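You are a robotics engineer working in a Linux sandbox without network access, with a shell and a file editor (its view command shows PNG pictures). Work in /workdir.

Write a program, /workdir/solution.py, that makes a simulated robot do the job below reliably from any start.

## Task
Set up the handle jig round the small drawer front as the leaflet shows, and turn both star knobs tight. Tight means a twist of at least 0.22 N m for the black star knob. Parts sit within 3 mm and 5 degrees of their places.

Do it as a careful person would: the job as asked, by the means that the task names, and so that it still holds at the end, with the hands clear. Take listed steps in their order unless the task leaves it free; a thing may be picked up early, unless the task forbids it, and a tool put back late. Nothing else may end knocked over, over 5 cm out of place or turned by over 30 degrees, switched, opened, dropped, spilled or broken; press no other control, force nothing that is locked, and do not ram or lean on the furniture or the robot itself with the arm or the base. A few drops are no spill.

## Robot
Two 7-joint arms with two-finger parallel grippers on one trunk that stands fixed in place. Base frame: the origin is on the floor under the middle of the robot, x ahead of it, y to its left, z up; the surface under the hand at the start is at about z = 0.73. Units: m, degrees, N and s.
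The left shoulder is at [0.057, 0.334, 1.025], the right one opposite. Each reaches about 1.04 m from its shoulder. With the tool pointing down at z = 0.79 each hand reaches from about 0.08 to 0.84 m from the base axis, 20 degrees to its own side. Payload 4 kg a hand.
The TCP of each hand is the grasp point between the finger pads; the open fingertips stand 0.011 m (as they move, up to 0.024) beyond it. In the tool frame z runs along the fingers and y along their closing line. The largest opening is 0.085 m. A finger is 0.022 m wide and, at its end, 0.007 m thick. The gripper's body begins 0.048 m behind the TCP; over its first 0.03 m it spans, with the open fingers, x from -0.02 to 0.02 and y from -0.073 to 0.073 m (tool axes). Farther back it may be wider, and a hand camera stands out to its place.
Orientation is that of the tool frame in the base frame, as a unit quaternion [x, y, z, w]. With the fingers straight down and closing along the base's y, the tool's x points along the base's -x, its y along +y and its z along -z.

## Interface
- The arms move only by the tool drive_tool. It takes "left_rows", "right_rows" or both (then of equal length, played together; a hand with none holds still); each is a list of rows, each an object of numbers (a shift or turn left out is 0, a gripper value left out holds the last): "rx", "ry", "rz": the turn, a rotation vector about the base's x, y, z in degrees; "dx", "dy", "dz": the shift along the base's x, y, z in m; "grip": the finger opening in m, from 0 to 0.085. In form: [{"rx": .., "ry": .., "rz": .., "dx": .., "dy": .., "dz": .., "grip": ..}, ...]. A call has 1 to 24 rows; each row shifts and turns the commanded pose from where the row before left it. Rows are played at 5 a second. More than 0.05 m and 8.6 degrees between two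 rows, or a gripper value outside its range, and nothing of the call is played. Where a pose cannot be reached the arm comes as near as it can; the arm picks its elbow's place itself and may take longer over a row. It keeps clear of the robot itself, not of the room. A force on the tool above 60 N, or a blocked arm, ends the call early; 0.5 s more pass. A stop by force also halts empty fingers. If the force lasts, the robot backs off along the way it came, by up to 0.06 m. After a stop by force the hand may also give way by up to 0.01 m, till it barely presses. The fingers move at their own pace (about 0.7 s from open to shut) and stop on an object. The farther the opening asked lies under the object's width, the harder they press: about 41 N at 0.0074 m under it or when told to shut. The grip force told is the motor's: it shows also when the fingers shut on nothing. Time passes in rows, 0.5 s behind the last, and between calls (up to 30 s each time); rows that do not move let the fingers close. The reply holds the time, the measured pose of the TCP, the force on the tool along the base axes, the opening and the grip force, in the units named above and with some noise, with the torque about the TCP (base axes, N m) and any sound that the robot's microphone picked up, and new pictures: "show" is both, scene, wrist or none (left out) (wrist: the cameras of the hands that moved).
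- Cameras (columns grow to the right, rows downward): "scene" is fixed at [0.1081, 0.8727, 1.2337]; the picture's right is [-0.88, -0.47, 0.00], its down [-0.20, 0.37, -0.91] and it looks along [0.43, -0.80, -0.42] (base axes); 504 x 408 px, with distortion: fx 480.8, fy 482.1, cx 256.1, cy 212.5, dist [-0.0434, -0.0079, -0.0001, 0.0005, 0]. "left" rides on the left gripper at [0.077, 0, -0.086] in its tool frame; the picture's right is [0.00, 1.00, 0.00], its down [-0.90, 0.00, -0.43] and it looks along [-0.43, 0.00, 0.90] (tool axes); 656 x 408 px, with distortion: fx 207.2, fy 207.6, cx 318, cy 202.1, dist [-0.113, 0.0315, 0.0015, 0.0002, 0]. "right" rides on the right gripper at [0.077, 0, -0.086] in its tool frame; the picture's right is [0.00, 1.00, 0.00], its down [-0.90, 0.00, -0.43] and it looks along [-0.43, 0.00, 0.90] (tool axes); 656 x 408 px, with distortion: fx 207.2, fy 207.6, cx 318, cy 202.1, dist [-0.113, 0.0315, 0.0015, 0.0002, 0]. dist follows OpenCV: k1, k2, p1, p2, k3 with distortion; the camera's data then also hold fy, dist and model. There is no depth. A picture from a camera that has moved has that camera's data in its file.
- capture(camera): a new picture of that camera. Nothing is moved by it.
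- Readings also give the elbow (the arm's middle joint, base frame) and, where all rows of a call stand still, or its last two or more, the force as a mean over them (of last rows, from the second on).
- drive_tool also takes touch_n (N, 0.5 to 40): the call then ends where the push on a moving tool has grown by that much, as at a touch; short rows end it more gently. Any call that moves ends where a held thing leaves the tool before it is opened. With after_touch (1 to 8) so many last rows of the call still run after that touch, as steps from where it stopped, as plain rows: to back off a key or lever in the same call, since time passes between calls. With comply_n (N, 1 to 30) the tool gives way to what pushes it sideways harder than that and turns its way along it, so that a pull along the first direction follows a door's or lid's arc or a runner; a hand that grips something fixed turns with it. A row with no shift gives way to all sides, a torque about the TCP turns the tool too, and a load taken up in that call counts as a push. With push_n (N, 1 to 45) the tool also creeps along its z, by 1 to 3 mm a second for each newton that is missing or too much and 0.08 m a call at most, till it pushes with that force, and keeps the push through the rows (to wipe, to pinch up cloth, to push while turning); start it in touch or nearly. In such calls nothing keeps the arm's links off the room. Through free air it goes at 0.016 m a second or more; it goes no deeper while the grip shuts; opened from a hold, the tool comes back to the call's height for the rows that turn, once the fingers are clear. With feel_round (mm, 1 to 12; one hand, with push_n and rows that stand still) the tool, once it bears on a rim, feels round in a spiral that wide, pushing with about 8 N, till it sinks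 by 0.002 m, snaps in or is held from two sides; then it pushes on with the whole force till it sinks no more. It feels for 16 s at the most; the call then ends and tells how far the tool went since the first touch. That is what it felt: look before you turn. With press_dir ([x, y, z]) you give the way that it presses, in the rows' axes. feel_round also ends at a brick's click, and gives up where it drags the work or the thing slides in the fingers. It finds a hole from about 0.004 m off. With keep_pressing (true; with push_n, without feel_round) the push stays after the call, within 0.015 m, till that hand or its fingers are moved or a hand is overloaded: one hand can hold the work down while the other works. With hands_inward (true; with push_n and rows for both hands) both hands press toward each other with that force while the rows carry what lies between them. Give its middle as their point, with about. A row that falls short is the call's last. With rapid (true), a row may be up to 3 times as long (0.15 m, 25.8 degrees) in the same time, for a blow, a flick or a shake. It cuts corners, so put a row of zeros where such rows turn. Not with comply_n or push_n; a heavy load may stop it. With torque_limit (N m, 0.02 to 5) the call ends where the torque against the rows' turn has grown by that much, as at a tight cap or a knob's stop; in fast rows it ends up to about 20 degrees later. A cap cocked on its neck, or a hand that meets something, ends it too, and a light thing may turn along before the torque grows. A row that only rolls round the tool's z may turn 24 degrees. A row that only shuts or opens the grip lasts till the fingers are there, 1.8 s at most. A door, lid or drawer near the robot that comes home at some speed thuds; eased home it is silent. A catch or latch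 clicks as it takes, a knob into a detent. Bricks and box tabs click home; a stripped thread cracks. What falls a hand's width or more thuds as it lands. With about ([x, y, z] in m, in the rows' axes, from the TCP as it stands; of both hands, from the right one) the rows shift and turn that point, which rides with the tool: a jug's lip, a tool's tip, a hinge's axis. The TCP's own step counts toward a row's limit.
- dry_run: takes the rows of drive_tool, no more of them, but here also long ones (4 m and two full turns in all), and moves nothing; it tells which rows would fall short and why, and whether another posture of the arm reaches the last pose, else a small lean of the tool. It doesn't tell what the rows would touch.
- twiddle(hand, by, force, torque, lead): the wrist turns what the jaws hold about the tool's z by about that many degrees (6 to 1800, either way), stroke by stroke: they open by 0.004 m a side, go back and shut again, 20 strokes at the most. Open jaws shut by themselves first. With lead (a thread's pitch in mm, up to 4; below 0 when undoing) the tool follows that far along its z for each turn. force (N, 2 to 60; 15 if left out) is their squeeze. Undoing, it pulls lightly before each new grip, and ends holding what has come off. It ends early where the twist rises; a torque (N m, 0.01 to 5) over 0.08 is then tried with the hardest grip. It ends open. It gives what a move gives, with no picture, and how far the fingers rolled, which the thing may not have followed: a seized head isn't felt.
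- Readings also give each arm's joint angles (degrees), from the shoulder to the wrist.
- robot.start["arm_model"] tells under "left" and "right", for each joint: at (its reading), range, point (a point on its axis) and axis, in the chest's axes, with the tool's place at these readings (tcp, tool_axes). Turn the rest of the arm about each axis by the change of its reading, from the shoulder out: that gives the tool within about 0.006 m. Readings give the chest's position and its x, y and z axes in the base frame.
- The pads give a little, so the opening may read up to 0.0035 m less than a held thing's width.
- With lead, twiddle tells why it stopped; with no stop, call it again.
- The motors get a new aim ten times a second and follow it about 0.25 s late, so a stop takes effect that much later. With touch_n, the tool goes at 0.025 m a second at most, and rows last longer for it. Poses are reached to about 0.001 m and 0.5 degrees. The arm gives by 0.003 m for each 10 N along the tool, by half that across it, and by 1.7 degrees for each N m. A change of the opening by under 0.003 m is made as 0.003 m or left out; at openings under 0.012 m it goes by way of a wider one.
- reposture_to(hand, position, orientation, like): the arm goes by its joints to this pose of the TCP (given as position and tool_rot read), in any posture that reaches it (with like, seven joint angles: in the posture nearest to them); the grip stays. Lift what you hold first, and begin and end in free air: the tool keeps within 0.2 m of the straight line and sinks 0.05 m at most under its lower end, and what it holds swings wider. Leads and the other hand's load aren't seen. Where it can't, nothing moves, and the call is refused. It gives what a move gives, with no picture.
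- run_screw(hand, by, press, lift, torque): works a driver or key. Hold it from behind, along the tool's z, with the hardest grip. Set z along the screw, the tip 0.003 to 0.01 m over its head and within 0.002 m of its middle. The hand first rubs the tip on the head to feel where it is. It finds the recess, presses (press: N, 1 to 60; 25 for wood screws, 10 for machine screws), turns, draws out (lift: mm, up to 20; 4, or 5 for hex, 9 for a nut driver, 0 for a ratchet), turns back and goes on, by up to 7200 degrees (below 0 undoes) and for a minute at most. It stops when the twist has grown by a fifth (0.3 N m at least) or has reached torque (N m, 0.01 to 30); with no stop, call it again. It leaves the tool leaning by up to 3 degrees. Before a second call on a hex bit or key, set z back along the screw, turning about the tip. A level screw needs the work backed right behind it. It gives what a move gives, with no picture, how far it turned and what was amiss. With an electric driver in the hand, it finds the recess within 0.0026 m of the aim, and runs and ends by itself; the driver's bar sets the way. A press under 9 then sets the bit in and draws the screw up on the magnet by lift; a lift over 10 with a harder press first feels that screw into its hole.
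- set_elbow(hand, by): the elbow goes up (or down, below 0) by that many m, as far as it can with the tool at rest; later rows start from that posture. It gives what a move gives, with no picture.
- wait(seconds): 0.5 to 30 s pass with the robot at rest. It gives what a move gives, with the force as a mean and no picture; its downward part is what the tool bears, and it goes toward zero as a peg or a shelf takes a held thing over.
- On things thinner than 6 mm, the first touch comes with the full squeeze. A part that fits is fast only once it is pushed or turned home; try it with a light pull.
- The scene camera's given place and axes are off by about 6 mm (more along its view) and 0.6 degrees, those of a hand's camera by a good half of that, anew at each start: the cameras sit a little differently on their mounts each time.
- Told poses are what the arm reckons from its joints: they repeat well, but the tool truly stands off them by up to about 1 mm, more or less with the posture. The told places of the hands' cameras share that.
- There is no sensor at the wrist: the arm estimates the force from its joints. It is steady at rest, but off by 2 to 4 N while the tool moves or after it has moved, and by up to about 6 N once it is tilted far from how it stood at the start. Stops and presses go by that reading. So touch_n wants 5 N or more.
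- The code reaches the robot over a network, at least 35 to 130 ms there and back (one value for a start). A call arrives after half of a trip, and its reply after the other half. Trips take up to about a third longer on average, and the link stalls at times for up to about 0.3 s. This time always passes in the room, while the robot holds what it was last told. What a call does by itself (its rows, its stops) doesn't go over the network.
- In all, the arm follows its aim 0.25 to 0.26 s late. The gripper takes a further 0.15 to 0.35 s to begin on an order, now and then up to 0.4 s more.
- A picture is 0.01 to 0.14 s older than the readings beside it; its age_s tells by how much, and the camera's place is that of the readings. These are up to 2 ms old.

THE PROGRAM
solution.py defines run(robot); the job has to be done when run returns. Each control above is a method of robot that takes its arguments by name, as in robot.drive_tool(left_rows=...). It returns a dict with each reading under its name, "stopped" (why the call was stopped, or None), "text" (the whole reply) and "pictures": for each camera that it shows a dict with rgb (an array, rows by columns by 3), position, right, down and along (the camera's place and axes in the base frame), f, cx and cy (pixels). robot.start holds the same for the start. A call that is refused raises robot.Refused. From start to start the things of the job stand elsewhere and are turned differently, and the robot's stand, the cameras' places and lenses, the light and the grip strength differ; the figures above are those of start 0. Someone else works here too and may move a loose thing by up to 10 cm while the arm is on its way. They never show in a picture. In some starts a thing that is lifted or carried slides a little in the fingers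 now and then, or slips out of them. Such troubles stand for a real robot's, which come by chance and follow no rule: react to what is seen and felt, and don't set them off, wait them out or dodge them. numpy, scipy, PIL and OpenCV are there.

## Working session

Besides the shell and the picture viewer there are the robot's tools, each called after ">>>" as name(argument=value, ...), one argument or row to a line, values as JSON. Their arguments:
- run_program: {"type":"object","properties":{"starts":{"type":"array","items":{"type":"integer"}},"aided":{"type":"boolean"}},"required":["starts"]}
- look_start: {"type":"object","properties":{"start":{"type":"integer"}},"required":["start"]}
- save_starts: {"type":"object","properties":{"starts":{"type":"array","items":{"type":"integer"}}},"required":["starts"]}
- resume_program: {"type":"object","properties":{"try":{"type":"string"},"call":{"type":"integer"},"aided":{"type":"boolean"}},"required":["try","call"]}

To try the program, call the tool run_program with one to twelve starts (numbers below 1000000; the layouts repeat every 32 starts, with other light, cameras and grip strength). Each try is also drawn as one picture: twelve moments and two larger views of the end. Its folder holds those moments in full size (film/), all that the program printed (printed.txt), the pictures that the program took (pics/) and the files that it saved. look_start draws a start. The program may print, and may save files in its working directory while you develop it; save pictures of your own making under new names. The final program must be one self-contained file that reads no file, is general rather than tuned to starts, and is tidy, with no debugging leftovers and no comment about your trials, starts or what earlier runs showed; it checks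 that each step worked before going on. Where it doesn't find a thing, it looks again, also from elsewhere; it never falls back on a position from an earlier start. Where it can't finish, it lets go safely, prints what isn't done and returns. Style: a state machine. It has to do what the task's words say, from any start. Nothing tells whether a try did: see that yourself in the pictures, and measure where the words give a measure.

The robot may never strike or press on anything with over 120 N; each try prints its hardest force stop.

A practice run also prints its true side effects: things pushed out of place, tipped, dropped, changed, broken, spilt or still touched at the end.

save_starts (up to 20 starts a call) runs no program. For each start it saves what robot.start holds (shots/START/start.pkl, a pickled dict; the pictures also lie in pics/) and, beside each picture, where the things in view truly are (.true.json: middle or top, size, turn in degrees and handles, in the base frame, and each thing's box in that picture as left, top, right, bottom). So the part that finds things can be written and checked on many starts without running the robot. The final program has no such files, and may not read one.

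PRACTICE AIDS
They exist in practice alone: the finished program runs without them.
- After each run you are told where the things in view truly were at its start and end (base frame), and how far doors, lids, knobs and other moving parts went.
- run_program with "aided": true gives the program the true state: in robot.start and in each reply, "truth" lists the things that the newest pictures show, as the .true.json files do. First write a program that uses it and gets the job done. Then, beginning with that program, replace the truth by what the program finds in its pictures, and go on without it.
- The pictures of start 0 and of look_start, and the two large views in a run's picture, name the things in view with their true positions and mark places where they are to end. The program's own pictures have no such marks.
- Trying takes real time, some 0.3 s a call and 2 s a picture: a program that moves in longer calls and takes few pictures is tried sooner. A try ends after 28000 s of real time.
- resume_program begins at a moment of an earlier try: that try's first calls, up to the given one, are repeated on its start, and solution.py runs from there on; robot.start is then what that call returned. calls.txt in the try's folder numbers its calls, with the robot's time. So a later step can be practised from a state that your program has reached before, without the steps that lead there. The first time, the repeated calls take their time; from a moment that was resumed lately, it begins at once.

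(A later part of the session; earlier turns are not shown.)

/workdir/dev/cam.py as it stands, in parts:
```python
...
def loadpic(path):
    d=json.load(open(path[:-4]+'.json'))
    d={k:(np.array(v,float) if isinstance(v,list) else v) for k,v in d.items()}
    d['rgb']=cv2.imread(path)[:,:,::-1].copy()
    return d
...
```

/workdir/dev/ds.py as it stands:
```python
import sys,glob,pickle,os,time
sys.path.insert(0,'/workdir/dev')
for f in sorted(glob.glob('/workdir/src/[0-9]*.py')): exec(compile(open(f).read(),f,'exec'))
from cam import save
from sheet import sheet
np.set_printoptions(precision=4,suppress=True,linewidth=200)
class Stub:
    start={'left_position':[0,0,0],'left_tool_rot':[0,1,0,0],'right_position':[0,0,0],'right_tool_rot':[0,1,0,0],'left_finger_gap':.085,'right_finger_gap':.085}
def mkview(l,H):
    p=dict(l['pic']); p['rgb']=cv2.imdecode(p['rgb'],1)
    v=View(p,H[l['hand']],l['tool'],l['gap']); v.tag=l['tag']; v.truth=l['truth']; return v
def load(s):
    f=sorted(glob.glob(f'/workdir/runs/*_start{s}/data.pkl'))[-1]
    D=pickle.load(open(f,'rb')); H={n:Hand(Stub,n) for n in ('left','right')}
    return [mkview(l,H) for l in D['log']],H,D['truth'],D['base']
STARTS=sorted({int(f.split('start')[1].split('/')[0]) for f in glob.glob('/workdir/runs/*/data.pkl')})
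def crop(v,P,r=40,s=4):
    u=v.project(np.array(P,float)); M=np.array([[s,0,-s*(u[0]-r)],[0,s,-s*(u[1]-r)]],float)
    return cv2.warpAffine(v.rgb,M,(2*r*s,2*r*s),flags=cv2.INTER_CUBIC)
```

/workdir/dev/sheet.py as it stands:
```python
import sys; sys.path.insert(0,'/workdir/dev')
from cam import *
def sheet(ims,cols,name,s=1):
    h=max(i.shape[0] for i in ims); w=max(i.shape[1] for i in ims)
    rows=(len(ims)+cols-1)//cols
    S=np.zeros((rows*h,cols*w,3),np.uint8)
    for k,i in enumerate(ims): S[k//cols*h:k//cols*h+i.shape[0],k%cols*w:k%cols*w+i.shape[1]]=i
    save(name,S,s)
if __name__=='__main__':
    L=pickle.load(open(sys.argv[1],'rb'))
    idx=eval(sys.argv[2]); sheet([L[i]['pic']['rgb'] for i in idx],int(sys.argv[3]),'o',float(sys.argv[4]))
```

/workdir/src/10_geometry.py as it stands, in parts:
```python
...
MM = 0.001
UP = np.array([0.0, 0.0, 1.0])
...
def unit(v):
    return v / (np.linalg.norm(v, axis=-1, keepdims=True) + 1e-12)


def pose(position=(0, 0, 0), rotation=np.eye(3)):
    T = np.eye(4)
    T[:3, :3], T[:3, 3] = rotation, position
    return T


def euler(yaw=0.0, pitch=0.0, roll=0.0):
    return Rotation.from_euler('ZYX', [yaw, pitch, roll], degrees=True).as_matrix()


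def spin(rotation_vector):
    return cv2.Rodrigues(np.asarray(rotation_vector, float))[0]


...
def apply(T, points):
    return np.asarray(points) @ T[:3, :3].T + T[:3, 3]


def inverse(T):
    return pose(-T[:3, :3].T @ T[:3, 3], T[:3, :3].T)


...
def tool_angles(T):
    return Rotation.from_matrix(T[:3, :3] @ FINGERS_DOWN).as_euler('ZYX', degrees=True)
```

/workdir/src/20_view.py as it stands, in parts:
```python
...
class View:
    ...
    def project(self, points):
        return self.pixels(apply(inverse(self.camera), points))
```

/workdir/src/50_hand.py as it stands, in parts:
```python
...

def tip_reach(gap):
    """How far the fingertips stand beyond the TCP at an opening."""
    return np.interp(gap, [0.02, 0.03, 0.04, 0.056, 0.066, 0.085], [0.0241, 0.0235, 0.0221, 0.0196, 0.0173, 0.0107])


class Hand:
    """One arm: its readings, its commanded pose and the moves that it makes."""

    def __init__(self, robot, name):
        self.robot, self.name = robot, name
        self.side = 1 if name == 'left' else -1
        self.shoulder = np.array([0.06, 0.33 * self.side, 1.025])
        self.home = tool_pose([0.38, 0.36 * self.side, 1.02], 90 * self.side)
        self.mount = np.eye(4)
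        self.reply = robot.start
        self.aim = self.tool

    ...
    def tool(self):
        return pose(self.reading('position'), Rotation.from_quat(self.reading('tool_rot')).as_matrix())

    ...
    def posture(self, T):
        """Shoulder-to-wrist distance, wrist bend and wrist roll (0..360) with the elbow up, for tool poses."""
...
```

```bash
cd /workdir; python3 - <<'E'
exec(open('/workdir/dev/ds.py').read())
import cam as C
L=pickle.load(open('runs/009_start32/log.pkl','rb'))
def cr(rgb,u,v,r,s): 
    M=np.array([[s,0,-s*(u-r)],[0,s,-s*(v-r)]],float); im=cv2.warpAffine(rgb,M,(int(2*r*s),int(2*r*s)),flags=cv2.INTER_CUBIC); return (255*(im/255.)**.6).astype(np.uint8)
ims=[cr(L[0]['pic']['rgb'],435,115,48,5),cr(L[11]['pic']['rgb'],316,250,60,4),cr(L[10]['pic']['rgb'],316,220,48,5)]
ims+=[cr(L[13]['pic']['rgb'],316,250,60,4)]
L5=pickle.load(open('runs/005_start0/log.pkl','rb'))
ims+=[cr(L5[10]['pic']['rgb'],316,180,40,6),cr(L5[17]['pic']['rgb'],280,196,30,8)]
p=C.loadpic('/workdir/shots/0/pics/000_scene.png'); ims+=[cr(p['rgb'],250,90,80,3)]
V,H,T,B=load(20)
v=[v for v in V if v.tag=='low'][4]; ims+=[cr(v.rgb,*v.project(np.array([.68,.36,.74])),60,4)]
V,H,T,B=load(31); t=[t for t in T if 'fence' in t['name']][0]; print([t for t in T if 'brass knob' in t['name'] or 'dark' in t['name']])
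ims+=[cr(v.rgb,*v.project(np.array(t['centre'])),120,2) for v in V if v.tag[0]=='close' and 'fence' in v.tag[1]][:2]
V,H,T,B=load(18); print([t for t in T if 'leaflet' in t['name']])
ims+=[cr(L[8]['pic']['rgb'],316,250,60,4),cr(L[10]['pic']['rgb'],130,120,80,3)]
sheet(ims,4,'o',1)
E
```

```text
[]
[{'name': 'jig leaflet', 'centre': [0.938, 0.011, 0.863], 'size': [0.42, 0.193, 0.265], 'yaw': -94.0, 'tilt': 0, 'foot_top_z': [0.73, 0.995]}]
```

View /workdir/v/o.png

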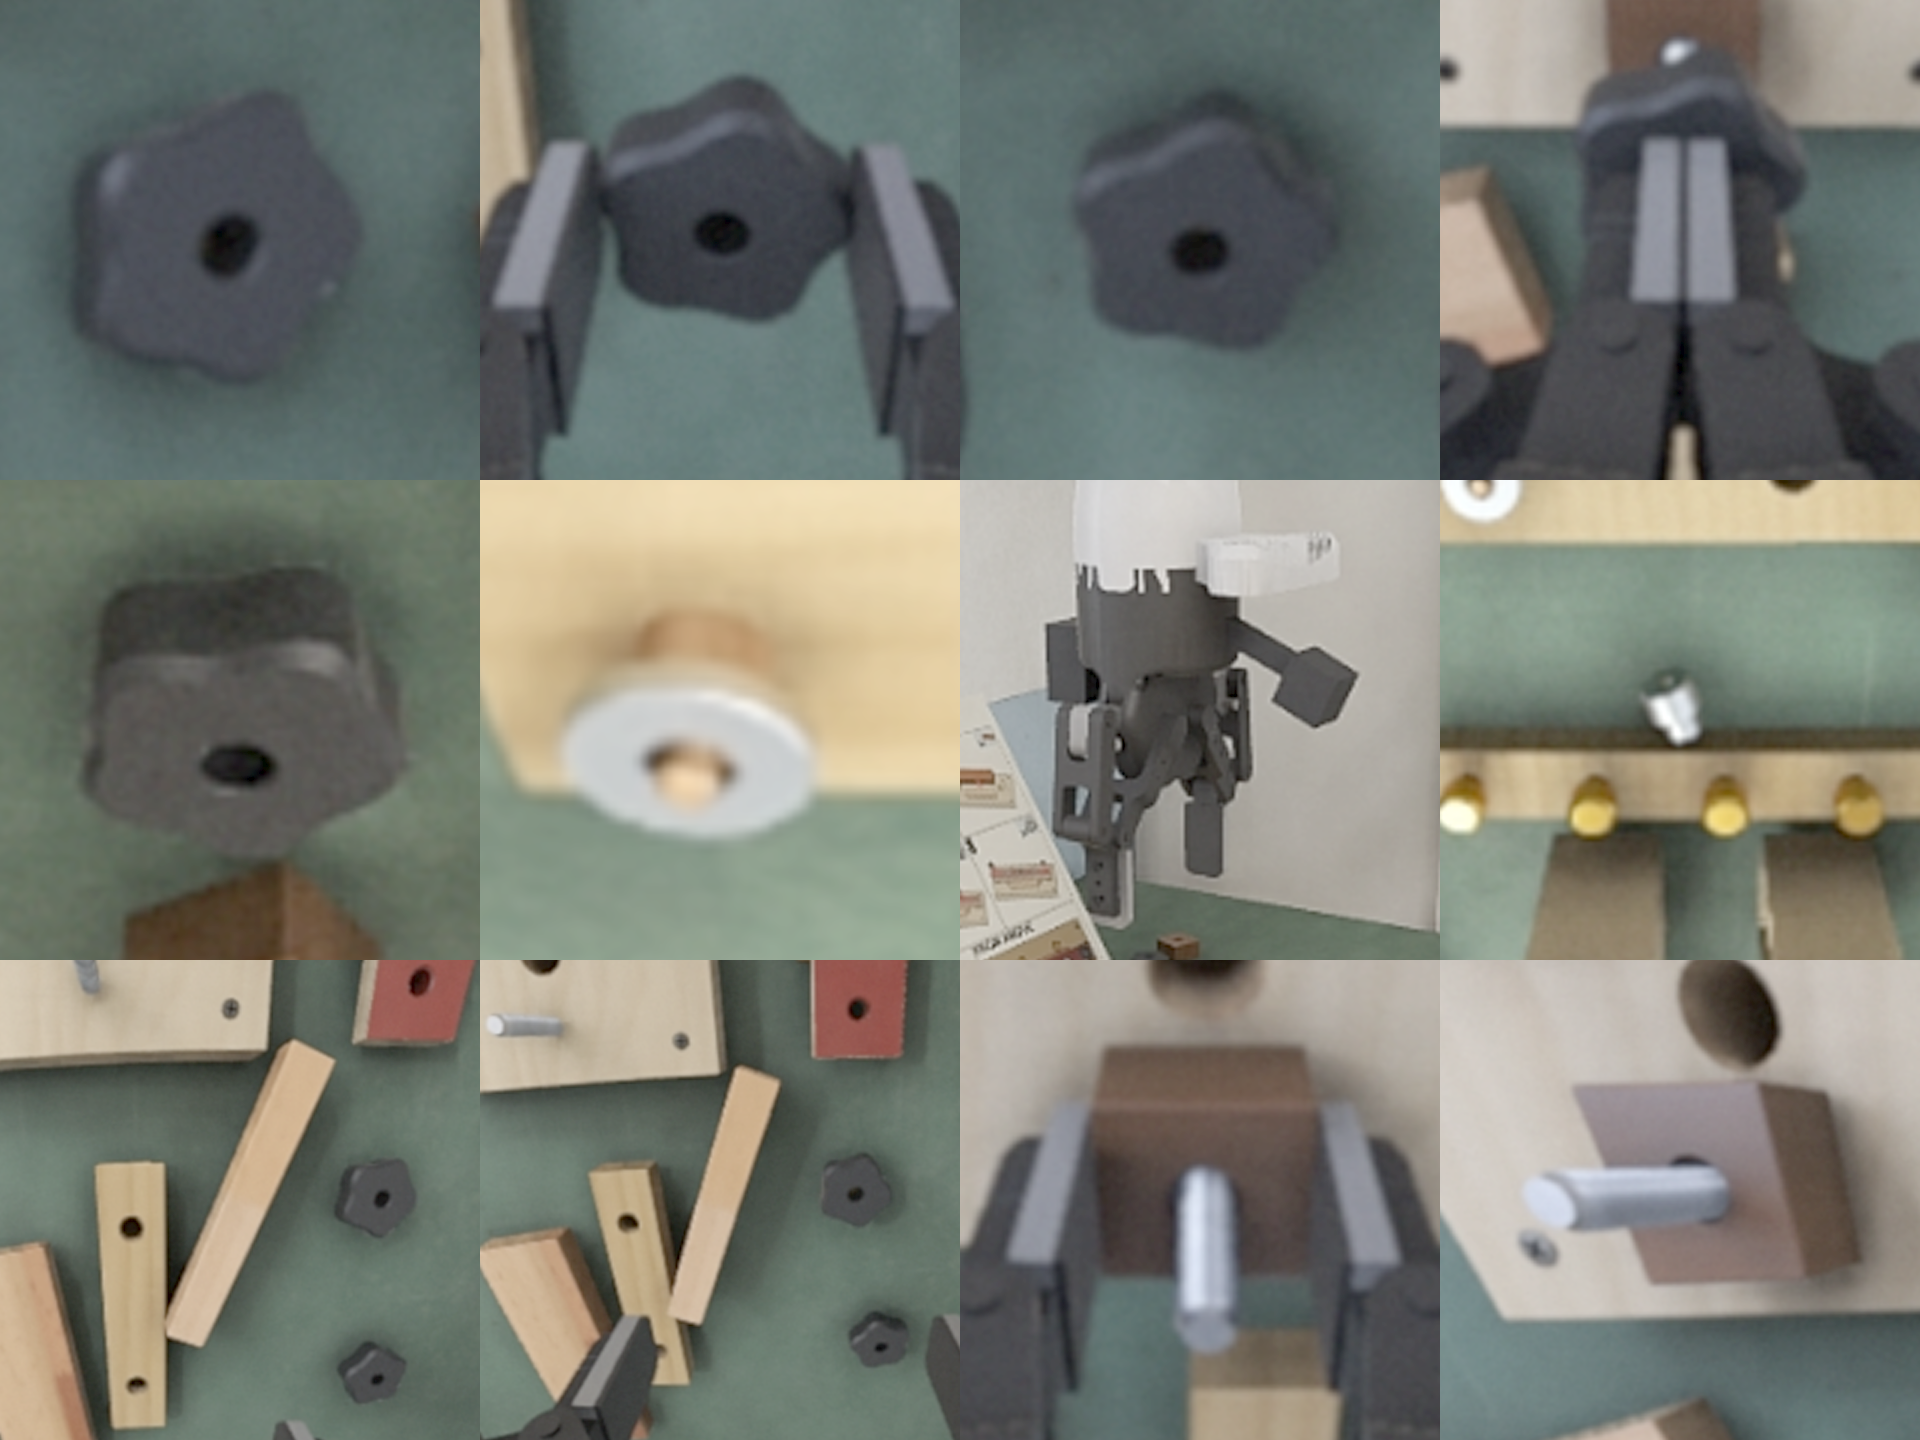

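```bash
cd /workdir; cat > src/15_kit.py <<'E'


# ---------------------------------------------------------------------------------------------- the kit (sizes in mm)

def circle(radius, x=0.0, y=0.0, lobes=0, swell=0.0, corners=30):
    turn = np.arange(corners) * 2 * np.pi / corners
    return (radius + swell * np.cos(lobes * turn))[:, None] * np.c_[np.cos(turn), np.sin(turn)] + [x, y]


def rectangle(width, length):
    return np.array([[1, -1], [1, 1], [-1, 1], [-1, -1]]) * [width / 2, length / 2]


class Prism:
    """An outline drawn out along z: its corners, its bounding planes and points along its edges."""

    def __init__(self, outline, bottom, top, bevel=0.0, hole=False):
        outline, bottom, top, bevel = np.asarray(outline) * MM, bottom * MM, top * MM, bevel * MM
        ring = np.c_[outline, np.zeros(len(outline))]
        self.corners = np.vstack([ring + bottom * UP, ring + top * UP])
        sides = np.roll(ring, -1, axis=0) - ring
        outward = unit(np.cross(sides, UP))
        self.planes = np.vstack([outward, UP, -UP])
        self.offsets = (self.corners @ self.planes.T).max(axis=0)
        outward = -outward if hole else outward
        edges = []
        for index, (corner, side, normal) in enumerate(zip(ring, sides, outward)):
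            count = int(np.clip(np.linalg.norm(side) / 0.003, 1, 24))
            for share in (np.arange(count) + 0.5) / count:
                for level, face in ((top, UP), (bottom, -UP)):
                    point = corner + share * side + level * UP - 0.3 * bevel * (face + normal)
                    edges.append(np.r_[point, unit(side), face, normal, hole])
            if not hole:
                for level in np.arange(bottom + 0.002, top - 0.0015, 0.0025):
                    edges.append(np.r_[corner + level * UP, UP, outward[index - 1], normal, hole])
        self.edges = np.array(edges)

    def crossing(self, eye, points):
        """Where the lines from an eye through points enter and leave it, as shares of the way; inf if they miss."""
        rate = (points - eye) @ self.planes.T
        share = (self.offsets - 0.0002 - self.planes @ eye) / np.where(np.abs(rate) < 1e-12, 1e-12, rate)
        enter = np.where(rate < 0, share, -np.inf).max(axis=1)
        return np.where(enter < np.where(rate >= 0, share, np.inf).min(axis=1), enter, np.inf)


class Kind:
    """A sort of thing. Its frame lies in its middle, z up as it sits in the jig, y along its length.

    rests: the angles about y at which it can lie still; fold: its symmetry about z (0 if round);
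    flips: whether it is the same upside down.
    """

    def __init__(self, name, material, prisms, holes=(), rests=(0,), fold=0, flips=False):
        self.name, self.material, self.prisms = name, material, prisms
        self.rests, self.fold, self.flips = rests, fold, flips
        self.corners = np.vstack([prism.corners for prism in prisms])
        self.size = np.ptp(self.corners, axis=0)
        self.radius = np.linalg.norm(self.corners, axis=1).max()
        self.edges = np.vstack([prism.edges for prism in (*prisms, *holes)])
        self.edge_owner = np.concatenate([np.full(len(prism.edges), n) for n, prism in enumerate((*prisms, *holes))])

    def bottom(self, T):
        return apply(T, self.corners)[:, 2].min()


def bore(radius, half_height, x=0.0, y=0.0):
    return Prism(circle(radius, x, y, corners=16), -half_height, half_height, hole=True)


def bush(name, material, bore_radius):
    return Kind(name, material, [Prism(circle(10.2), -0.5, 11.5, 0.5), Prism(circle(7), -11.5, -0.5, 0.5)],
                [bore(bore_radius, 11.5)], rests=(0, 180, 90))


DOG_HOLES = [(38.5, -55), (38.5, 55), (0, -95.5), (0, 95.5)]
FENCE_X, DOWEL_Y, STUD_Y, STUD_HEIGHT, BUSH_PITCH = -38.5, 45, 125, 43, 32

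BASE = Kind('base', 'pale', [Prism(rectangle(144, 300), -12, 12)],
            [bore(8.9, 12, x, y) for x, y in DOG_HOLES] + [bore(5.9, 12, FENCE_X, y) for y in (-DOWEL_Y, DOWEL_Y)]
            + [bore(3.5, 12, x, y) for x in (-56, 56) for y in (-135, 135)], fold=1)
RACK = Kind('rack', 'tan', [Prism(rectangle(110, 270), -12, 12)], fold=2)
STUD = Kind('stud', 'silver', [Prism(circle(4), -STUD_HEIGHT / 2, STUD_HEIGHT / 2)])
DOG = Kind('brass dog', 'brass', [Prism(circle(10), 1.2, 16.8, 1), Prism(circle(8), -16.8, 1.2, 1)], rests=(0, 180, 83))
FENCE = Kind('fence', 'orange', [Prism(rectangle(20, 140), -2.5, 15.5)]
             + [Prism(circle(5, 0, y, corners=16), -15.5, -2.5, 1) for y in (-DOWEL_Y, DOWEL_Y)], rests=(0, 90, 180), fold=2)
FRONT = Kind('drawer front', 'orange', [Prism(rectangle(56, 170), -9, 9)], rests=(0, 90), fold=2, flips=True)
SPACER = Kind('spacer block', 'brown', [Prism(rectangle(32, 32), -9.5, 9.5)], [bore(5, 9.5)],
              rests=(0, 90), fold=4, flips=True)
BAR = Kind('guide bar', 'red', [Prism(rectangle(40, 290), -6, 6)],
           [bore(5, 6, 0, y) for y in (-STUD_Y, STUD_Y)] + [bore(8, 6, 0, n * BUSH_PITCH) for n in range(-2, 3)], fold=2)
BLACK_BUSH = bush('black bush', 'black', 4)
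SILVER_BUSH = bush('silver bush', 'silver', 2.5)
WASHER = Kind('washer', 'silver', [Prism(circle(12), -2, 2, 0.5)], [bore(5, 2)], flips=True)
KNOB = Kind('star knob', 'black', [Prism(circle(19, lobes=5, swell=1.7, corners=40), -1.5, 10.5, 1.5),
                                   Prism(circle(9), -10.5, -1.5)], [bore(4, 10.5)], rests=(0, 180, 90), fold=5)


class Body:
    """A thing in the room; slot is the place in the jig that it has been seen to sit in."""

    def __init__(self, kind, T, score=0.0):
        self.kind, self.T, self.score, self.slot = kind, T, score, None

    @property
    def position(self):
        return self.T[:3, 3]
E
cat > src/20_view.py <<'E'


# ---------------------------------------------------------------------------------------------- pictures

def tip_reach(gap):
    """How far the fingertips stand beyond the TCP at an opening."""
    return np.interp(gap, [0.02, 0.03, 0.04, 0.056, 0.066, 0.085], [0.0241, 0.0235, 0.0221, 0.0196, 0.0173, 0.0107])


def finger_sections(gap):
    """One finger from its tip back to the palm, as sections: half width, inner y, outer y, z (tool axes)."""
    inner, tip = gap / 2, tip_reach(gap)
    return np.array([[0.011, inner, inner + 0.008, tip], [0.011, inner, inner + 0.011, tip - 0.006],
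                     [0.011, inner, inner + 0.015, tip - 0.036], [0.0195, inner, inner + 0.016, tip - 0.039],
                     [0.0195, inner, inner + 0.032, tip - 0.046], [0.02, 0.0, max(inner + 0.032, 0.062), -0.064],
                     [0.038, 0.0, 0.055 + 0.2 * gap, -0.075]])


def ramp(value, zero, one):
    return np.clip((value - zero) / (one - zero), 0, 1)


def table_colour(rgb):
    """The usual colour of the green table top in a picture."""
    pixels = rgb[:rgb.shape[0] // 2].reshape(-1, 3).astype(float)
    red, green, blue = pixels.T
    greenish = (green > 1.12 * red) & (green > 0.95 * blue) & (green > 30)
    return np.median(pixels[greenish], axis=0) if greenish.sum() > 3000 else np.full(3, np.nan)


def materials(rgb, table):
    """How much each pixel looks like each material (0..255), judged by its colour beside that of the table."""
    tint = np.log((cv2.GaussianBlur(rgb.astype(np.float32), (0, 0), 0.7) + 3) / (table + 3).astype(np.float32))
    light = tint[..., 1]
    red, blue = tint[..., 0] - light, tint[..., 2] - light

    def near(first, last, spread):
        (r0, b0), (r1, b1) = first, last
        share = np.clip(((red - r0) * (r1 - r0) + (blue - b0) * (b1 - b0)) / ((r1 - r0) ** 2 + (b1 - b0) ** 2), 0, 1)
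        return ramp(np.hypot(red - r0 - share * (r1 - r0), blue - b0 - share * (b1 - b0)), 1.5 * spread, 0.5 * spread)

    scores = {
        'table': ramp(red - 0.25 * np.minimum(-blue, 0.2), 0.13, 0.07) * ramp(blue, -0.3, -0.2) * ramp(blue, 0.17, 0.11)
        * ramp(light, -1.5, -1.1),
        'brass': ramp(-blue - 0.8 * np.maximum(red - 0.45, 0), 0.38, 0.58) * ramp(light, -1.2, -0.8),
        'silver': near((0.17, 0.13), (0.23, 0.19), 0.085) * ramp(light, -0.55, -0.25),
        'black': near((0.16, 0.13), (0.25, 0.22), 0.12) * ramp(light, -0.15, -0.45),
        'brown': near((0.38, 0.1), (0.72, -0.25), 0.13) * ramp(light, 0.45, 0.2),
        'orange': near((0.39, -0.06), (0.56, -0.22), 0.06) * ramp(light, -0.3, 0.1),
        'tan': near((0.36, -0.15), (0.43, -0.26), 0.06) * ramp(light, -0.3, 0.1),
        'pale': near((0.29, 0.0), (0.35, -0.08), 0.06) * ramp(light, -0.2, 0.15),
        'red': ramp(red + 1.5 * np.clip(blue, -0.4, 0.15), 0.6, 0.85)}
    return {name: (255 * score).astype(np.uint8) for name, score in scores.items()}


class View:
    """One picture of a hand's camera, with the corrections known for that camera."""

    def __init__(self, picture, hand, tool, gap):
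        self.rgb = np.ascontiguousarray(picture['rgb'], np.uint8)
        self.hand, self.tool, self.gap = hand, tool, gap
        self.told = pose(picture['position'], np.array([picture['right'], picture['down'], picture['along']]).T)
        self.focal = np.array([picture['f'], picture.get('fy', picture['f'])])
        self.centre = np.array([picture['cx'], picture['cy']])
        self.dist = np.array(picture.get('dist', np.zeros(5)), float)
        self.mask_mount = self.mask = None

    @property
    def camera(self):
        return self.told @ self.hand.mount

    @cached_property
    def material(self):
        return materials(self.rgb, self.hand.table_colour)

    @property
    def clear(self):
        """255 where the picture shows the room, 0 where it shows the hand itself or is too near its rim."""
        if self.mask_mount is not self.hand.mount:
            covered = np.zeros(self.rgb.shape[:2], np.uint8)
            sections = finger_sections(self.gap)
            for side in (-1, 1):
                rims = [[(x, side * y, z) for x in (-half, half) for y in (inner, outer)] for half, inner, outer, z in sections]
                for near, far in zip(rims, rims[1:]):
                    fill_hull(covered, self.project(apply(self.tool, near + far)))
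            covered = cv2.dilate(covered, np.ones((3, 3)), iterations=1 if self.hand.calibrated else 14)
            covered[:3], covered[-45:], covered[:, :3], covered[:, -3:] = 1, 1, 1, 1
            self.mask_mount, self.mask = self.hand.mount, np.where(covered, 0, 255).astype(np.uint8)
        return self.mask

    def pixels(self, local):
        """Pixel places of points in the camera's frame; far outside the picture for points it cannot see."""
        depth = np.maximum(local[..., 2], 1e-4)
        x, y = local[..., 0] / depth, local[..., 1] / depth
        k1, k2, p1, p2, k3 = self.dist.tolist()
        r2 = np.minimum(x * x + y * y, 9.0)
        radial = 1 + r2 * (k1 + r2 * (k2 + r2 * k3))
        u = x * radial + 2 * p1 * x * y + p2 * (r2 + 2 * x * x)
        v = y * radial + p1 * (r2 + 2 * y * y) + 2 * p2 * x * y
        return np.stack([u * float(self.focal[0]) + float(self.centre[0]),
                         v * float(self.focal[1]) + float(self.centre[1])], axis=-1)

    def project(self, points):
        return self.pixels(apply(inverse(self.camera), points))

    def sees(self, points):
        return sample(self.clear, self.project(np.reshape(points, (1, -1, 3))))[0] > 250


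def sample(image, pixels):
    """An image's values at a 2-d array of pixel places; zero outside it."""
    return cv2.remap(image, np.clip(pixels, -9, 9999).astype(np.float32), None, cv2.INTER_LINEAR)


def fill_hull(image, points, value=1):
    hull = cv2.convexHull(np.round(np.clip(points, -2000, 3000) * 8).astype(np.int32))
    cv2.fillConvexPoly(image, hull, value, shift=3)
E
cat > src/30_fit.py <<'E'


# ---------------------------------------------------------------------------------------------- fitting things to pictures

CONTRAST = np.array([[2.0, 0.0, 0.33], [-2.0, -1.5, 0.34], [0.0, 1.5, 0.33]], np.float32)


def hidden(eye, points, bodies):
    """Which points lie behind one of these bodies."""
    behind = np.zeros(len(points), bool)
    way = points - eye
    for body in bodies:
        share = np.clip(way @ (body.position - eye) / np.sum(way * way, axis=1), 0, 1)
        if np.any(np.linalg.norm(eye + share[:, None] * way - body.position, axis=1) < body.kind.radius):
            back = inverse(body.T)
            for prism in body.kind.prisms:
                behind |= prism.crossing(apply(back, eye), apply(back, points)) < 0.995
    return behind


def visible_edges(kind, T, view, others):
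    """Edge points of a thing that a picture should show: points, outward directions, which are outline, which holes."""
    eye = apply(inverse(T), view.camera[:3, 3])
    point, tangent, first, second, hole = np.split(kind.edges, [3, 6, 9, 12], axis=1)
    hole, sight = hole[:, 0] > 0, unit(eye - point)
    facing_first, facing_second = np.sum(sight * first, axis=1), np.sum(sight * second, axis=1)
    rim = tangent[:, 2] == 0
    outline = ~hole & ((facing_first > 0) != (facing_second > 0))
    crease = ~hole & rim & (facing_first > 0.15) & (facing_second > 0.15)
    if kind.material == 'silver' and abs(T[2, 2]) > 0.7:
        # Upright bright steel mirrors the table in its sides: only its level faces stand out.
        outline, crease = ~hole & rim & (facing_first > 0), np.zeros_like(crease)
    chosen = np.flatnonzero(outline | (crease & (kind.material != 'black')) | (hole & (facing_first > 0.45)))
    seen, outline = np.ones(len(chosen), bool), outline[chosen]
    for number, prism in enumerate(kind.prisms if len(kind.prisms) > 1 else ()):
        share = np.where(kind.edge_owner[chosen] == number, np.inf, prism.crossing(eye, point[chosen]))
        seen &= share > 0.999
        outline &= np.isinf(share)
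    world = apply(T, point[chosen])
    if len(chosen):
        seen &= view.sees(world) & ~hidden(view.camera[:3, 3], world, others)
    chosen = chosen[seen]
    outward = unit(np.cross(sight[chosen], tangent[chosen]))
    away = np.where((facing_first > 0)[chosen, None], second[chosen], first[chosen])
    outward *= np.sign(np.sum(outward * away, axis=1))[:, None]
    return world[seen], tangent[chosen] @ T[:3, :3].T, outward @ T[:3, :3].T, outline[seen], hole[chosen]


class Trace:
    """The edges of a thing as found in one picture, searched for within some pixels of where they should be."""

    def __init__(self, kind, T, view, reach, others=()):
        self.view = view
        self.points, tangent, outward, self.outline, hole = visible_edges(kind, T, view, others)
        count = len(self.points)
        self.weight, self.miss, self.slope = np.zeros(count), np.zeros(count), np.zeros((count, 3))
        if count == 0:
            return
        pixel = view.project(self.points)
        motion = (view.project(self.points[:, None] + 1e-5 * np.eye(3)) - pixel[:, None]) / 1e-5
        normal = unit(np.einsum('ni,nij->nj', tangent, motion))[:, ::-1] * [1, -1]
        normal *= np.sign(np.einsum('ni,nij,nj->n', outward, motion, normal))[:, None]
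        self.slope = np.einsum('nij,nj->ni', motion, normal)
        offsets = np.arange(-reach - 3, reach + 3.1, 0.5)
        line = pixel[:, None] + offsets[:, None] * normal[:, None]
        beside = 0.7 * normal[:, None, ::-1] * [1, -1]
        colour = sum(sample(view.rgb, line + n * beside).astype(np.float32) for n in (-1, 0, 1)) / 3
        step = (colour[:, 4:] + colour[:, 3:-1] - colour[:, 1:-3] - colour[:, :-4]) / 2
        steepness = np.linalg.norm(step @ CONTRAST, axis=2)
        steepness = np.where(hole[:, None], np.maximum(-step.mean(axis=2), 0), steepness)
        contrast = (steepness / (colour[:, 2:-2].mean(axis=2) + 25))[:, 4:-4]
        own = sample(view.material[kind.material], line) / 255.0
        inside, outside = (own[:, :-12] + own[:, 2:-10]) / 2, (own[:, 10:-2] + own[:, 12:]) / 2
        quality = ramp(contrast, 0.015, 0.16) ** 0.7 * (0.25 + 0.75 * inside)
        quality *= np.where(self.outline[:, None], 1 - 0.6 * outside, 1) * (sample(view.clear, line)[:, 6:-6] > 250)
        before, here, after = steepness[:, 3:-5], steepness[:, 4:-4], steepness[:, 5:-3]
        quality *= (here >= before) & (here > after)
        merit = quality * (1 + contrast) * np.exp(-0.5 * (offsets[6:-6] / (0.8 * reach)) ** 2)
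        best = np.arange(count), merit.argmax(axis=1)
        bend = np.minimum(before[best] - 2 * here[best] + after[best], -1e-6)
        self.miss = offsets[6:-6][best[1]] + 0.25 * np.clip((before[best] - after[best]) / bend, -1, 1)
        self.weight = quality[best] * np.where(self.outline, 1.0, 0.6)

    def jacobian(self, T):
        """How the misses answer to a shift of the thing and a turn about its middle."""
        return np.c_[self.slope, np.cross(self.points - T[:3, 3], self.slope)]


def robust(weight, miss, reach):
    return weight / (1 + (miss / (0.25 * reach)) ** 2) / (0.3 * reach) ** 2


def fit(kind, T, views, slack, others=(), reaches=(6, 4, 3, 2, 2), axes=np.eye(3)):
    """The pose near T that suits the pictures best. slack: how far it may be off (mm and degrees, along axes)."""
    frame = np.kron(np.eye(2), axes)
    stiffness = frame @ np.diag((np.asarray(slack) * np.repeat([MM, np.pi / 180], 3)) ** -2.0) @ frame.T
    moved = np.zeros(6)
    for reach in reaches:
        traces = [Trace(kind, T, view, reach, others) for view in views]
        jacobian = np.vstack([trace.jacobian(T) for trace in traces])
        miss, weight = (np.concatenate([getattr(trace, name) for trace in traces]) for name in ('miss', 'weight'))
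        step = np.zeros(6)
        for _ in range(4):
            weighted = jacobian.T * robust(weight, miss - jacobian @ step, reach)
            step = np.linalg.solve(weighted @ jacobian + stiffness, weighted @ miss - stiffness @ moved)
        moved += step
        T = pose(T[:3, 3] + step[:3], spin(step[3:]) @ T[:3, :3])
    return T


def edge_match(kind, T, views, others=()):
    """The share of a thing's outline that the pictures bear out."""
    traces = [Trace(kind, T, view, 2, others) for view in views]
    found = sum(np.sum((np.minimum(t.weight / 0.5, 1) * np.exp(-0.5 * (t.miss / 0.8) ** 2))[t.outline]) for t in traces)
    return found / (sum(t.outline.sum() for t in traces) + 10)


def area_match(kind, T, views, others=()):
    """How much of the thing's own colour it covers in the pictures, less what it covers of other colours (mm2)."""
    total = 0.0
    for view in views:
        covered = np.zeros(view.rgb.shape[:2], np.uint8)
        for prism in kind.prisms:
            corners = apply(T, prism.corners)
            if kind.material == 'silver' and abs(T[2, 2]) > 0.7:
                corners = corners[np.argsort(corners[:, 2])[len(corners) // 2:]]
            fill_hull(covered, view.project(corners))
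        own = view.material[kind.material][(covered > 0) & (view.clear > 0)] / 255.0
        total += np.sum(own - 0.4) * (np.linalg.norm(view.camera[:3, 3] - T[:3, 3]) / view.focal[0] / MM) ** 2
    return total / len(views)


def calibrate(hand, base, views, others=()):
    """Fits the base's pose and the way that a hand's camera sits on its mount. Returns the pose as that hand sees it."""
    stiffness = np.diag(np.r_[0.02, 0.02, 0.0005, 0.001, 0.001, 0.1, np.full(3, 0.005), np.full(3, 0.01)] ** -2.0)
    moved = np.zeros(12)
    for reach in (10, 8, 6, 4, 3, 2, 2, 2):
        traces = [Trace(BASE, base, view, reach, others) for view in views]
        step = np.zeros(12)
        wobbles = [np.zeros(3) for _ in traces]
        for _ in range(4):
            matrix, vector, parts = stiffness.copy(), -stiffness @ moved, []
            for trace, wobble in zip(traces, wobbles):
                camera = trace.view.camera
                turned = np.c_[trace.slope, np.cross(trace.points - camera[:3, 3], trace.slope)]
                jacobian = np.c_[trace.jacobian(base), -turned @ np.kron(np.eye(2), camera[:3, :3])]
                weight = robust(trace.weight, trace.miss - jacobian @ step - trace.slope @ wobble, reach)
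                # The arm stands a little off its told pose, differently in each posture.
                absorb = np.linalg.solve(trace.slope.T * weight @ trace.slope + np.eye(3) / 0.0003 ** 2, trace.slope.T * weight)
                weighted = jacobian.T * weight - jacobian.T * weight @ trace.slope @ absorb
                matrix, vector = matrix + weighted @ jacobian, vector + weighted @ trace.miss
                parts.append((absorb, trace.miss, jacobian))
            step = np.linalg.solve(matrix, vector)
            wobbles = [absorb @ (miss - jacobian @ step) for absorb, miss, jacobian in parts]
        moved += step
        base = pose(base[:3, 3] + step[:3], spin(step[3:6]) @ base[:3, :3])
        hand.mount = hand.mount @ pose(step[6:9], spin(step[9:]))
    hand.calibrated = True
    return base
E
python3 - <<'E'
import re
p='/workdir/src/50_hand.py'; s=open(p).read()
a=s.index('def tip_reach'); b=s.index('class Hand')
s=s[:a]+s[b:]
s=s.replace("        self.mount = np.eye(4)\n","        self.mount, self.calibrated, self.table_colour = np.eye(4), False, None\n")
open(p,'w').write(s)
p='/workdir/src/10_geometry.py'; s=open(p).read()
s="from functools import cached_property\n\n"+s
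open(p,'w').write(s)
p='/workdir/dev/ds.py'; s=open(p).read()
s=s.replace("    return [mkview(l,H) for l in D['log']],H,D['truth'],D['base']","""    V=[mkview(l,H) for l in D['log']]
    for h in H.values(): h.table_colour=np.nanmedian([table_colour(v.rgb) for v in V if v.hand is h and v.tag in('high','low')],0)
    return V,H,D['truth'],D['base']""")
s+='''
def overlay(v,bodies,s=1,others=(),found=True):
    im=cv2.resize(v.rgb,None,fx=s,fy=s,interpolation=cv2.INTER_CUBIC)
    for k,T in bodies:
        t=Trace(k,T,v,2,others)
        for u,o,w,m in zip(v.project(t.points),t.outline,t.weight,t.miss):
            cv2.circle(im,tuple(np.round((u+.5)*s-.5).astype(int)),1,((0,255,0) if o else (0,255,255)) if w>.25 and abs(m)<1 else (255,0,255),-1)
    return im
def ocrop(v,bodies,r=40,s=4,others=()):
    im=overlay(v,bodies,s,others); u=v.project(bodies[0][1][:3,3]); M=np.array([[1,0,-s*(u[0]-r)],[0,1,-s*(u[1]-r)]],float).round()
    return cv2.warpAffine(im,M,(int(2*r*s),int(2*r*s)))
PAL=dict(table=(0,90,0),brass=(255,255,0),silver=(255,255,255),black=(0,0,255),brown=(140,60,0),orange=(255,120,0),tan=(0,200,200),pale=(255,180,255),red=(255,0,0))
def matim(v):
    S=np.stack([v.material[k] for k in PAL],-1); return (np.array(list(PAL.values()))[S.argmax(-1)]*(S.max(-1)/255.*(.3+.7*(v.clear>0)))[...,None]).astype(np.uint8)
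KINDS={'brass dog':DOG,'silver drill bush':SILVER_BUSH,'black drill bush':BLACK_BUSH,'small drawer front':FRONT,'dowelled fence':FENCE,'red guide bar':BAR,'spacer block':SPACER,'thick washer':WASHER,'black star knob':KNOB}
'''
open(p,'w').write(s)
E
cat > dev/cal.py <<'E'
exec(open('/workdir/dev/ds.py').read())
M={}
for s in STARTS:
    V,H,T,B=load(s)
    for h in H.values():
        t0=time.time()
        vs=[v for v in V if v.hand is h and v.tag in('cal','low','high')]
        b=calibrate(h,pose(np.r_[B+[.002,-.002],.742],euler(1)),vs)
        M[s,h.name]=(h.mount,b)
        print(s,h.name[0],'base',((b[:3,3]-np.r_[B,.742])*1e3).round(2),Rotation.from_matrix(b[:3,:3]).as_rotvec(degrees=True).round(2),'mount',(h.mount[:3,3]*1e3).round(1),Rotation.from_matrix(h.mount[:3,:3]).as_rotvec(degrees=True).round(2),'match',round(edge_match(BASE,b,vs),2),round(time.time()-t0,1))
pickle.dump(M,open('/workdir/dev/mounts.pkl','wb'))
E
python3 dev/cal.py
```

```text
0 l base [-0.59  0.86  0.4 ] [0.02 0.05 0.06] mount [ 3.8 -3.2 -3.1] [-0.34 -0.03 -0.39] match 0.92 1.0
0 r base [-1.2   0.09 -0.43] [-0.01  0.04 -0.02] mount [ 4.2  2.3 -0.2] [ 0.13 -0.18  0.4 ] match 0.86 0.9
2 l base [-0.27  1.19  1.07] [0.01 0.05 0.06] mount [ 2.4  5.  -5.2] [-0.01 -0.36 -0.24] match 0.91 0.9
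2 r base [ 0.01  1.02 -0.17] [-0.06  0.03  0.02] mount [ 2.5  0.7 -0.3] [-0.25  0.14 -0.57] match 0.86 0.9
4 l base [-0.52 -0.27  0.44] [-0.02  0.01 -0.07] mount [ 0.6 -3.1 -1.3] [0.25 0.3  0.04] match 0.9 1.0
4 r base [-1.16  0.73  0.17] [-0.    0.01  0.06] mount [-0.5 -2.2  5.8] [-0.06  0.45 -0.39] match 0.86 0.9
5 l base [-0.55  0.78  0.71] [-0.05  0.02 -0.05] mount [-0.4  3.6  2.5] [-0.33 -0.01 -0.07] match 0.92 1.0
5 r base [-2.83  1.68  0.24] [-0.16  0.08  0.04] mount [-2.1 -0.2  3.9] [ 0.12 -0.17 -0.01] match 0.78 0.9
11 l base [-0.58  0.38  0.49] [-0.07  0.04  0.05] mount [-1.6 -2.8  1. ] [ 0.01 -0.16 -0.15] match 0.93 1.0
11 r base [-2.38  0.56 -0.27] [-0.07  0.08  0.05] mount [ 1.8  0.4 -1.8] [-0.27  0.05 -0.19] match 0.84 1.0
12 l base [-0.26 -0.57  0.91] [-0.   -0.02 -0.1 ] mount [0.6 0.1 1.9] [-0.05  0.   -0.22] match 0.91 1.0
12 r base [-0.57 -0.63  0.11] [-0.    0.04  0.03] mount [1.  4.9 5.1] [0.19 0.16 0.13] match 0.87 1.0
14 l base [ 0.06 -0.52  0.21] [-0.04  0.04 -0.05] mount [1.7 4.1 7.7] [ 0.05  0.26 -0.35] match 0.93 1.0
14 r base [ 0.62 -0.81 -0.28] [-0.05  0.03 -0.03] mount [-0.2 -0.4  1.2] [0.45 0.25 0.02] match 0.86 1.0
18 l base [ 0.22 -0.57  0.27] [-0.04 -0.03 -0.04] mount [ 1.3 -0.4 -5.2] [0.03 0.11 0.13] match 0.92 1.1
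18 r base [-0.19 -0.72 -0.13] [-0.06 -0.03  0.02] mount [ 1.8  1.  -3.7] [0.16 0.06 0.01] match 0.88 1.1
19 l base [-0.46  0.66  0.35] [ 0.03  0.02 -0.  ] mount [ 2.8  2.5 -5.2] [0.18 0.19 0.07] match 0.91 1.1
19 r base [-1.22  0.75 -0.29] [-0.05  0.03  0.03] mount [-1.2 -0.6 -2.6] [-0.22  0.35 -0.35] match 0.85 1.0
20 l base [-0.49 -0.26  0.31] [-0.04  0.05  0.01] mount [3.  1.9 4. ] [0.34 0.03 0.12] match 0.92 1.0
20 r base [-0.02 -0.91 -0.17] [-0.03  0.04 -0.03] mount [ 0.6  1.8 -2.8] [-0.05  0.03 -0.13] match 0.9 1.1
27 l base [-0.21 -1.02  0.75] [-0.12  0.07 -0.12] mount [ 2.5 -2.6 -3. ] [-0.28 -0.35  0.08] match 0.79 1.0
27 r base [ 1.29 -0.31 -0.68] [-0.02 -0.01  0.08] mount [ 3.2  0.7 -2.6] [-0.36 -0.04 -0.1 ] match 0.87 0.9
31 l base [-0.62  0.3   0.27] [ 0.02  0.01 -0.06] mount [-0.   1.3  4.2] [0.27 0.18 0.12] match 0.92 0.9
31 r base [-0.73  1.16  0.01] [ 0.04 -0.    0.04] mount [ 0.  -3.4 -6. ] [-0.37  0.22 -0.09] match 0.89 0.9
```

```bash
cd /workdir; cat >> dev/ds.py <<'E'
def loadc(s):
    V,H,T,B=load(s); M=pickle.load(open('/workdir/dev/mounts.pkl','rb'))
    for h in H.values(): h.mount,h.base=M[s,h.name]; h.calibrated=True
    return V,H,T,B
E
python3 - <<'E'
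exec(open('/workdir/dev/ds.py').read())
for s,hn in ((5,'right'),(27,'left'),(14,'left')):
    V,H,T,B=loadc(s); h=H[hn]
    print(s,hn)
    for v in V:
        if v.hand is h and v.tag in('cal','low','high'):
            n=len(Trace(BASE,h.base,v,2).points)
            if n<60: continue
            b=fit(BASE,h.base,[v],[3,3,3,.01,.01,1])
            print('  ',v.tag,v.tool[:3,3].round(2),tool_angles(v.tool).round(),n,((b-h.base)[:3,3]*1e3).round(1),round(edge_match(BASE,h.base,[v]),2),round(edge_match(BASE,b,[v]),2))
V,H,T,B=loadc(5); h=H['right']; vs=[v for v in V if v.hand is h and v.tag=='cal']
sheet([overlay(vs[2],[(BASE,h.base)],1.5),overlay(vs[5],[(BASE,h.base)],1.5),cv2.resize(matim(vs[2]),None,fx=1.5,fy=1.5),cv2.resize(matim(V[9]),None,fx=1.5,fy=1.5)],2,'o')
E
```

```text
5 right
   high [ 0.5  -0.12  1.1 ] [-110.   -0.   -0.] 151 [-0.5 -0.3  0.5] 0.8 0.84
   high [ 0.58 -0.33  1.1 ] [180.  -0.   0.] 298 [ 0.2  0.5 -0.2] 0.69 0.71
   low [ 0.4  -0.25  0.92] [-90.  -0.   0.] 64 [ 0.3  1.1 -1.5] 0.26 0.41
   low [ 0.4  -0.1   0.92] [-90.  -0.   0.] 152 [ 0.3 -0.  -0.6] 0.8 0.82
   low [ 0.66 -0.1   0.92] [-90.   0.   0.] 130 [0.1 0.  0.4] 0.82 0.82
   low [ 0.67 -0.25  0.92] [-90.   0.   0.] 68 [-0.2  0.9 -0.7] 0.27 0.42
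   low [ 0.68 -0.34  0.92] [-180.   -0.   -0.] 217 [0.1 1.1 0.3] 0.5 0.57
   low [ 0.5  -0.25  0.92] [-180.   -0.   -0.] 193 [-0.5  0.9 -1.1] 0.49 0.6
   cal [0.58 0.05 0.88] [70.  0. -0.] 235 [-0.3 -0.7 -0.5] 0.73 0.88
   cal [0.52 0.09 0.87] [120.  25.  -0.] 228 [ 0.1 -0.6 -0.5] 0.8 0.87
   cal [0.53 0.03 0.88] [160.  -0.  -0.] 253 [-0.3 -0.1 -0.4] 0.8 0.88
   cal [ 0.49 -0.03  0.87] [-150.   20.    0.] 230 [-0.5 -0.  -0.8] 0.63 0.86
   cal [ 0.56 -0.03  0.88] [-100.    0.   -0.] 162 [0.3 0.  0.2] 0.81 0.83
   cal [ 0.59 -0.08  0.87] [-80.  25.  -0.] 203 [ 0.2 -0.1  0.7] 0.81 0.85
   cal [0.57 0.02 0.89] [-80. -22.   0.] 170 [ 0.4 -0.4  0.2] 0.76 0.81
   cal [ 0.6  -0.02  0.88] [-40.  -0.   0.] 221 [ 0.5 -0.3  0.4] 0.73 0.84
27 left
   high [0.38 0.36 1.02] [90. -0.  0.] 120 [ 1.  -1.5  0.7] 0.35 0.8
   high [0.5  0.12 1.1 ] [110.   0.  -0.] 252 [ 0.1 -0.8 -0.4] 0.84 0.89
   high [0.58 0.33 1.1 ] [180.   0.   0.] 298 [-0.6 -0.1  0.8] 0.85 0.9
   low [0.4  0.25 0.92] [90. -0.  0.] 147 [0.7 0.4 0.1] 0.7 0.82
   low [0.4  0.1  0.92] [90. -0.  0.] 233 [ 0.4  0.3 -0.2] 0.79 0.81
   low [0.66 0.1  0.92] [90. -0.  0.] 206 [ 0.2  0.  -0.3] 0.79 0.84
   low [0.67 0.25 0.92] [90. -0.  0.] 136 [-0.2 -0.1 -0.4] 0.83 0.83
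   low [0.68 0.34 0.92] [-180.   -0.    0.] 273 [-0.4  0.1  0.5] 0.66 0.71
   low [0.5  0.25 0.92] [-180.   -0.    0.] 263 [0.6 0.1 0. ] 0.77 0.88
   cal [0.58 0.07 0.88] [-70.   0.  -0.] 237 [ 0.5 -0.9  0.7] 0.61 0.88
   cal [0.52 0.03 0.87] [-120.   25.   -0.] 228 [-0.2  0.2 -0. ] 0.85 0.87
   cal [0.53 0.09 0.88] [-160.   -0.    0.] 256 [ 0.2  0.2 -0.4] 0.82 0.88
   cal [0.33 0.22 0.87] [153.  19.  -0.] 65 [ 1.3  2.4 -0.3] 0.2 0.77
   cal [0.58 0.14 0.89] [103.  -1.  -1.] 172 [-0.5  0.8 -0.6] 0.73 0.82
   cal [0.6  0.2  0.87] [84. 24.  0.] 208 [-0.2 -0.3 -0.6] 0.8 0.86
   cal [0.58 0.09 0.89] [ 84. -23.  -2.] 171 [-0.8  1.3 -0.7] 0.66 0.83
   cal [0.62 0.13 0.88] [43. -1. -1.] 219 [-1.   0.6 -1. ] 0.48 0.85
14 left
   high [0.38 0.36 1.02] [90.  0.  0.] 111 [ 0.7 -0.3 -0.2] 0.77 0.8
   high [0.5  0.12 1.1 ] [110.  -0.  -0.] 237 [ 0.6  0.  -0.5] 0.85 0.89
   high [0.58 0.33 1.1 ] [180.   0.  -0.] 298 [0.1 0.4 0. ] 0.88 0.89
   low [0.4  0.25 0.92] [90.  0. -0.] 141 [ 0.2 -0.  -0.3] 0.81 0.82
   low [0.4  0.1  0.92] [90.  0. -0.] 215 [ 0.3 -0.  -0.5] 0.8 0.82
   low [0.66 0.1  0.92] [90.  0.  0.] 196 [-0.  -0.1  0. ] 0.85 0.85
   low [0.67 0.25 0.92] [90.  0.  0.] 124 [-0.2  0.1  0.4] 0.8 0.81
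   low [0.68 0.34 0.92] [-180.   -0.    0.] 260 [ 0.1 -0.1  0.3] 0.72 0.74
   low [0.5  0.25 0.92] [-180.   -0.    0.] 163 [-0.2  0.1  0.1] 0.79 0.83
   cal [0.63 0.07 0.88] [-70.   0.  -0.] 241 [-0.  -0.2 -0.1] 0.86 0.88
   cal [0.57 0.03 0.87] [-120.   25.   -0.] 227 [ 0.2 -0.1 -0. ] 0.87 0.87
   cal [0.58 0.09 0.88] [-160.    0.    0.] 251 [-0.   0.1 -0.3] 0.85 0.88
   cal [0.54 0.15 0.87] [150.  20.  -0.] 227 [-0.1 -0.   0.2] 0.86 0.87
   cal [0.61 0.15 0.88] [100.  -0.  -0.] 159 [-0.3  0.1  0. ] 0.81 0.83
   cal [0.64 0.2  0.87] [80. 25. -0.] 195 [-0.2  0.   0.3] 0.84 0.86
   cal [0.62 0.1  0.89] [ 80. -22.  -0.] 169 [ 0.1  0.2 -0.2] 0.81 0.82
   cal [0.65 0.14 0.88] [40.  0. -0.] 220 [-0.1  0.2 -0.1] 0.78 0.83
```

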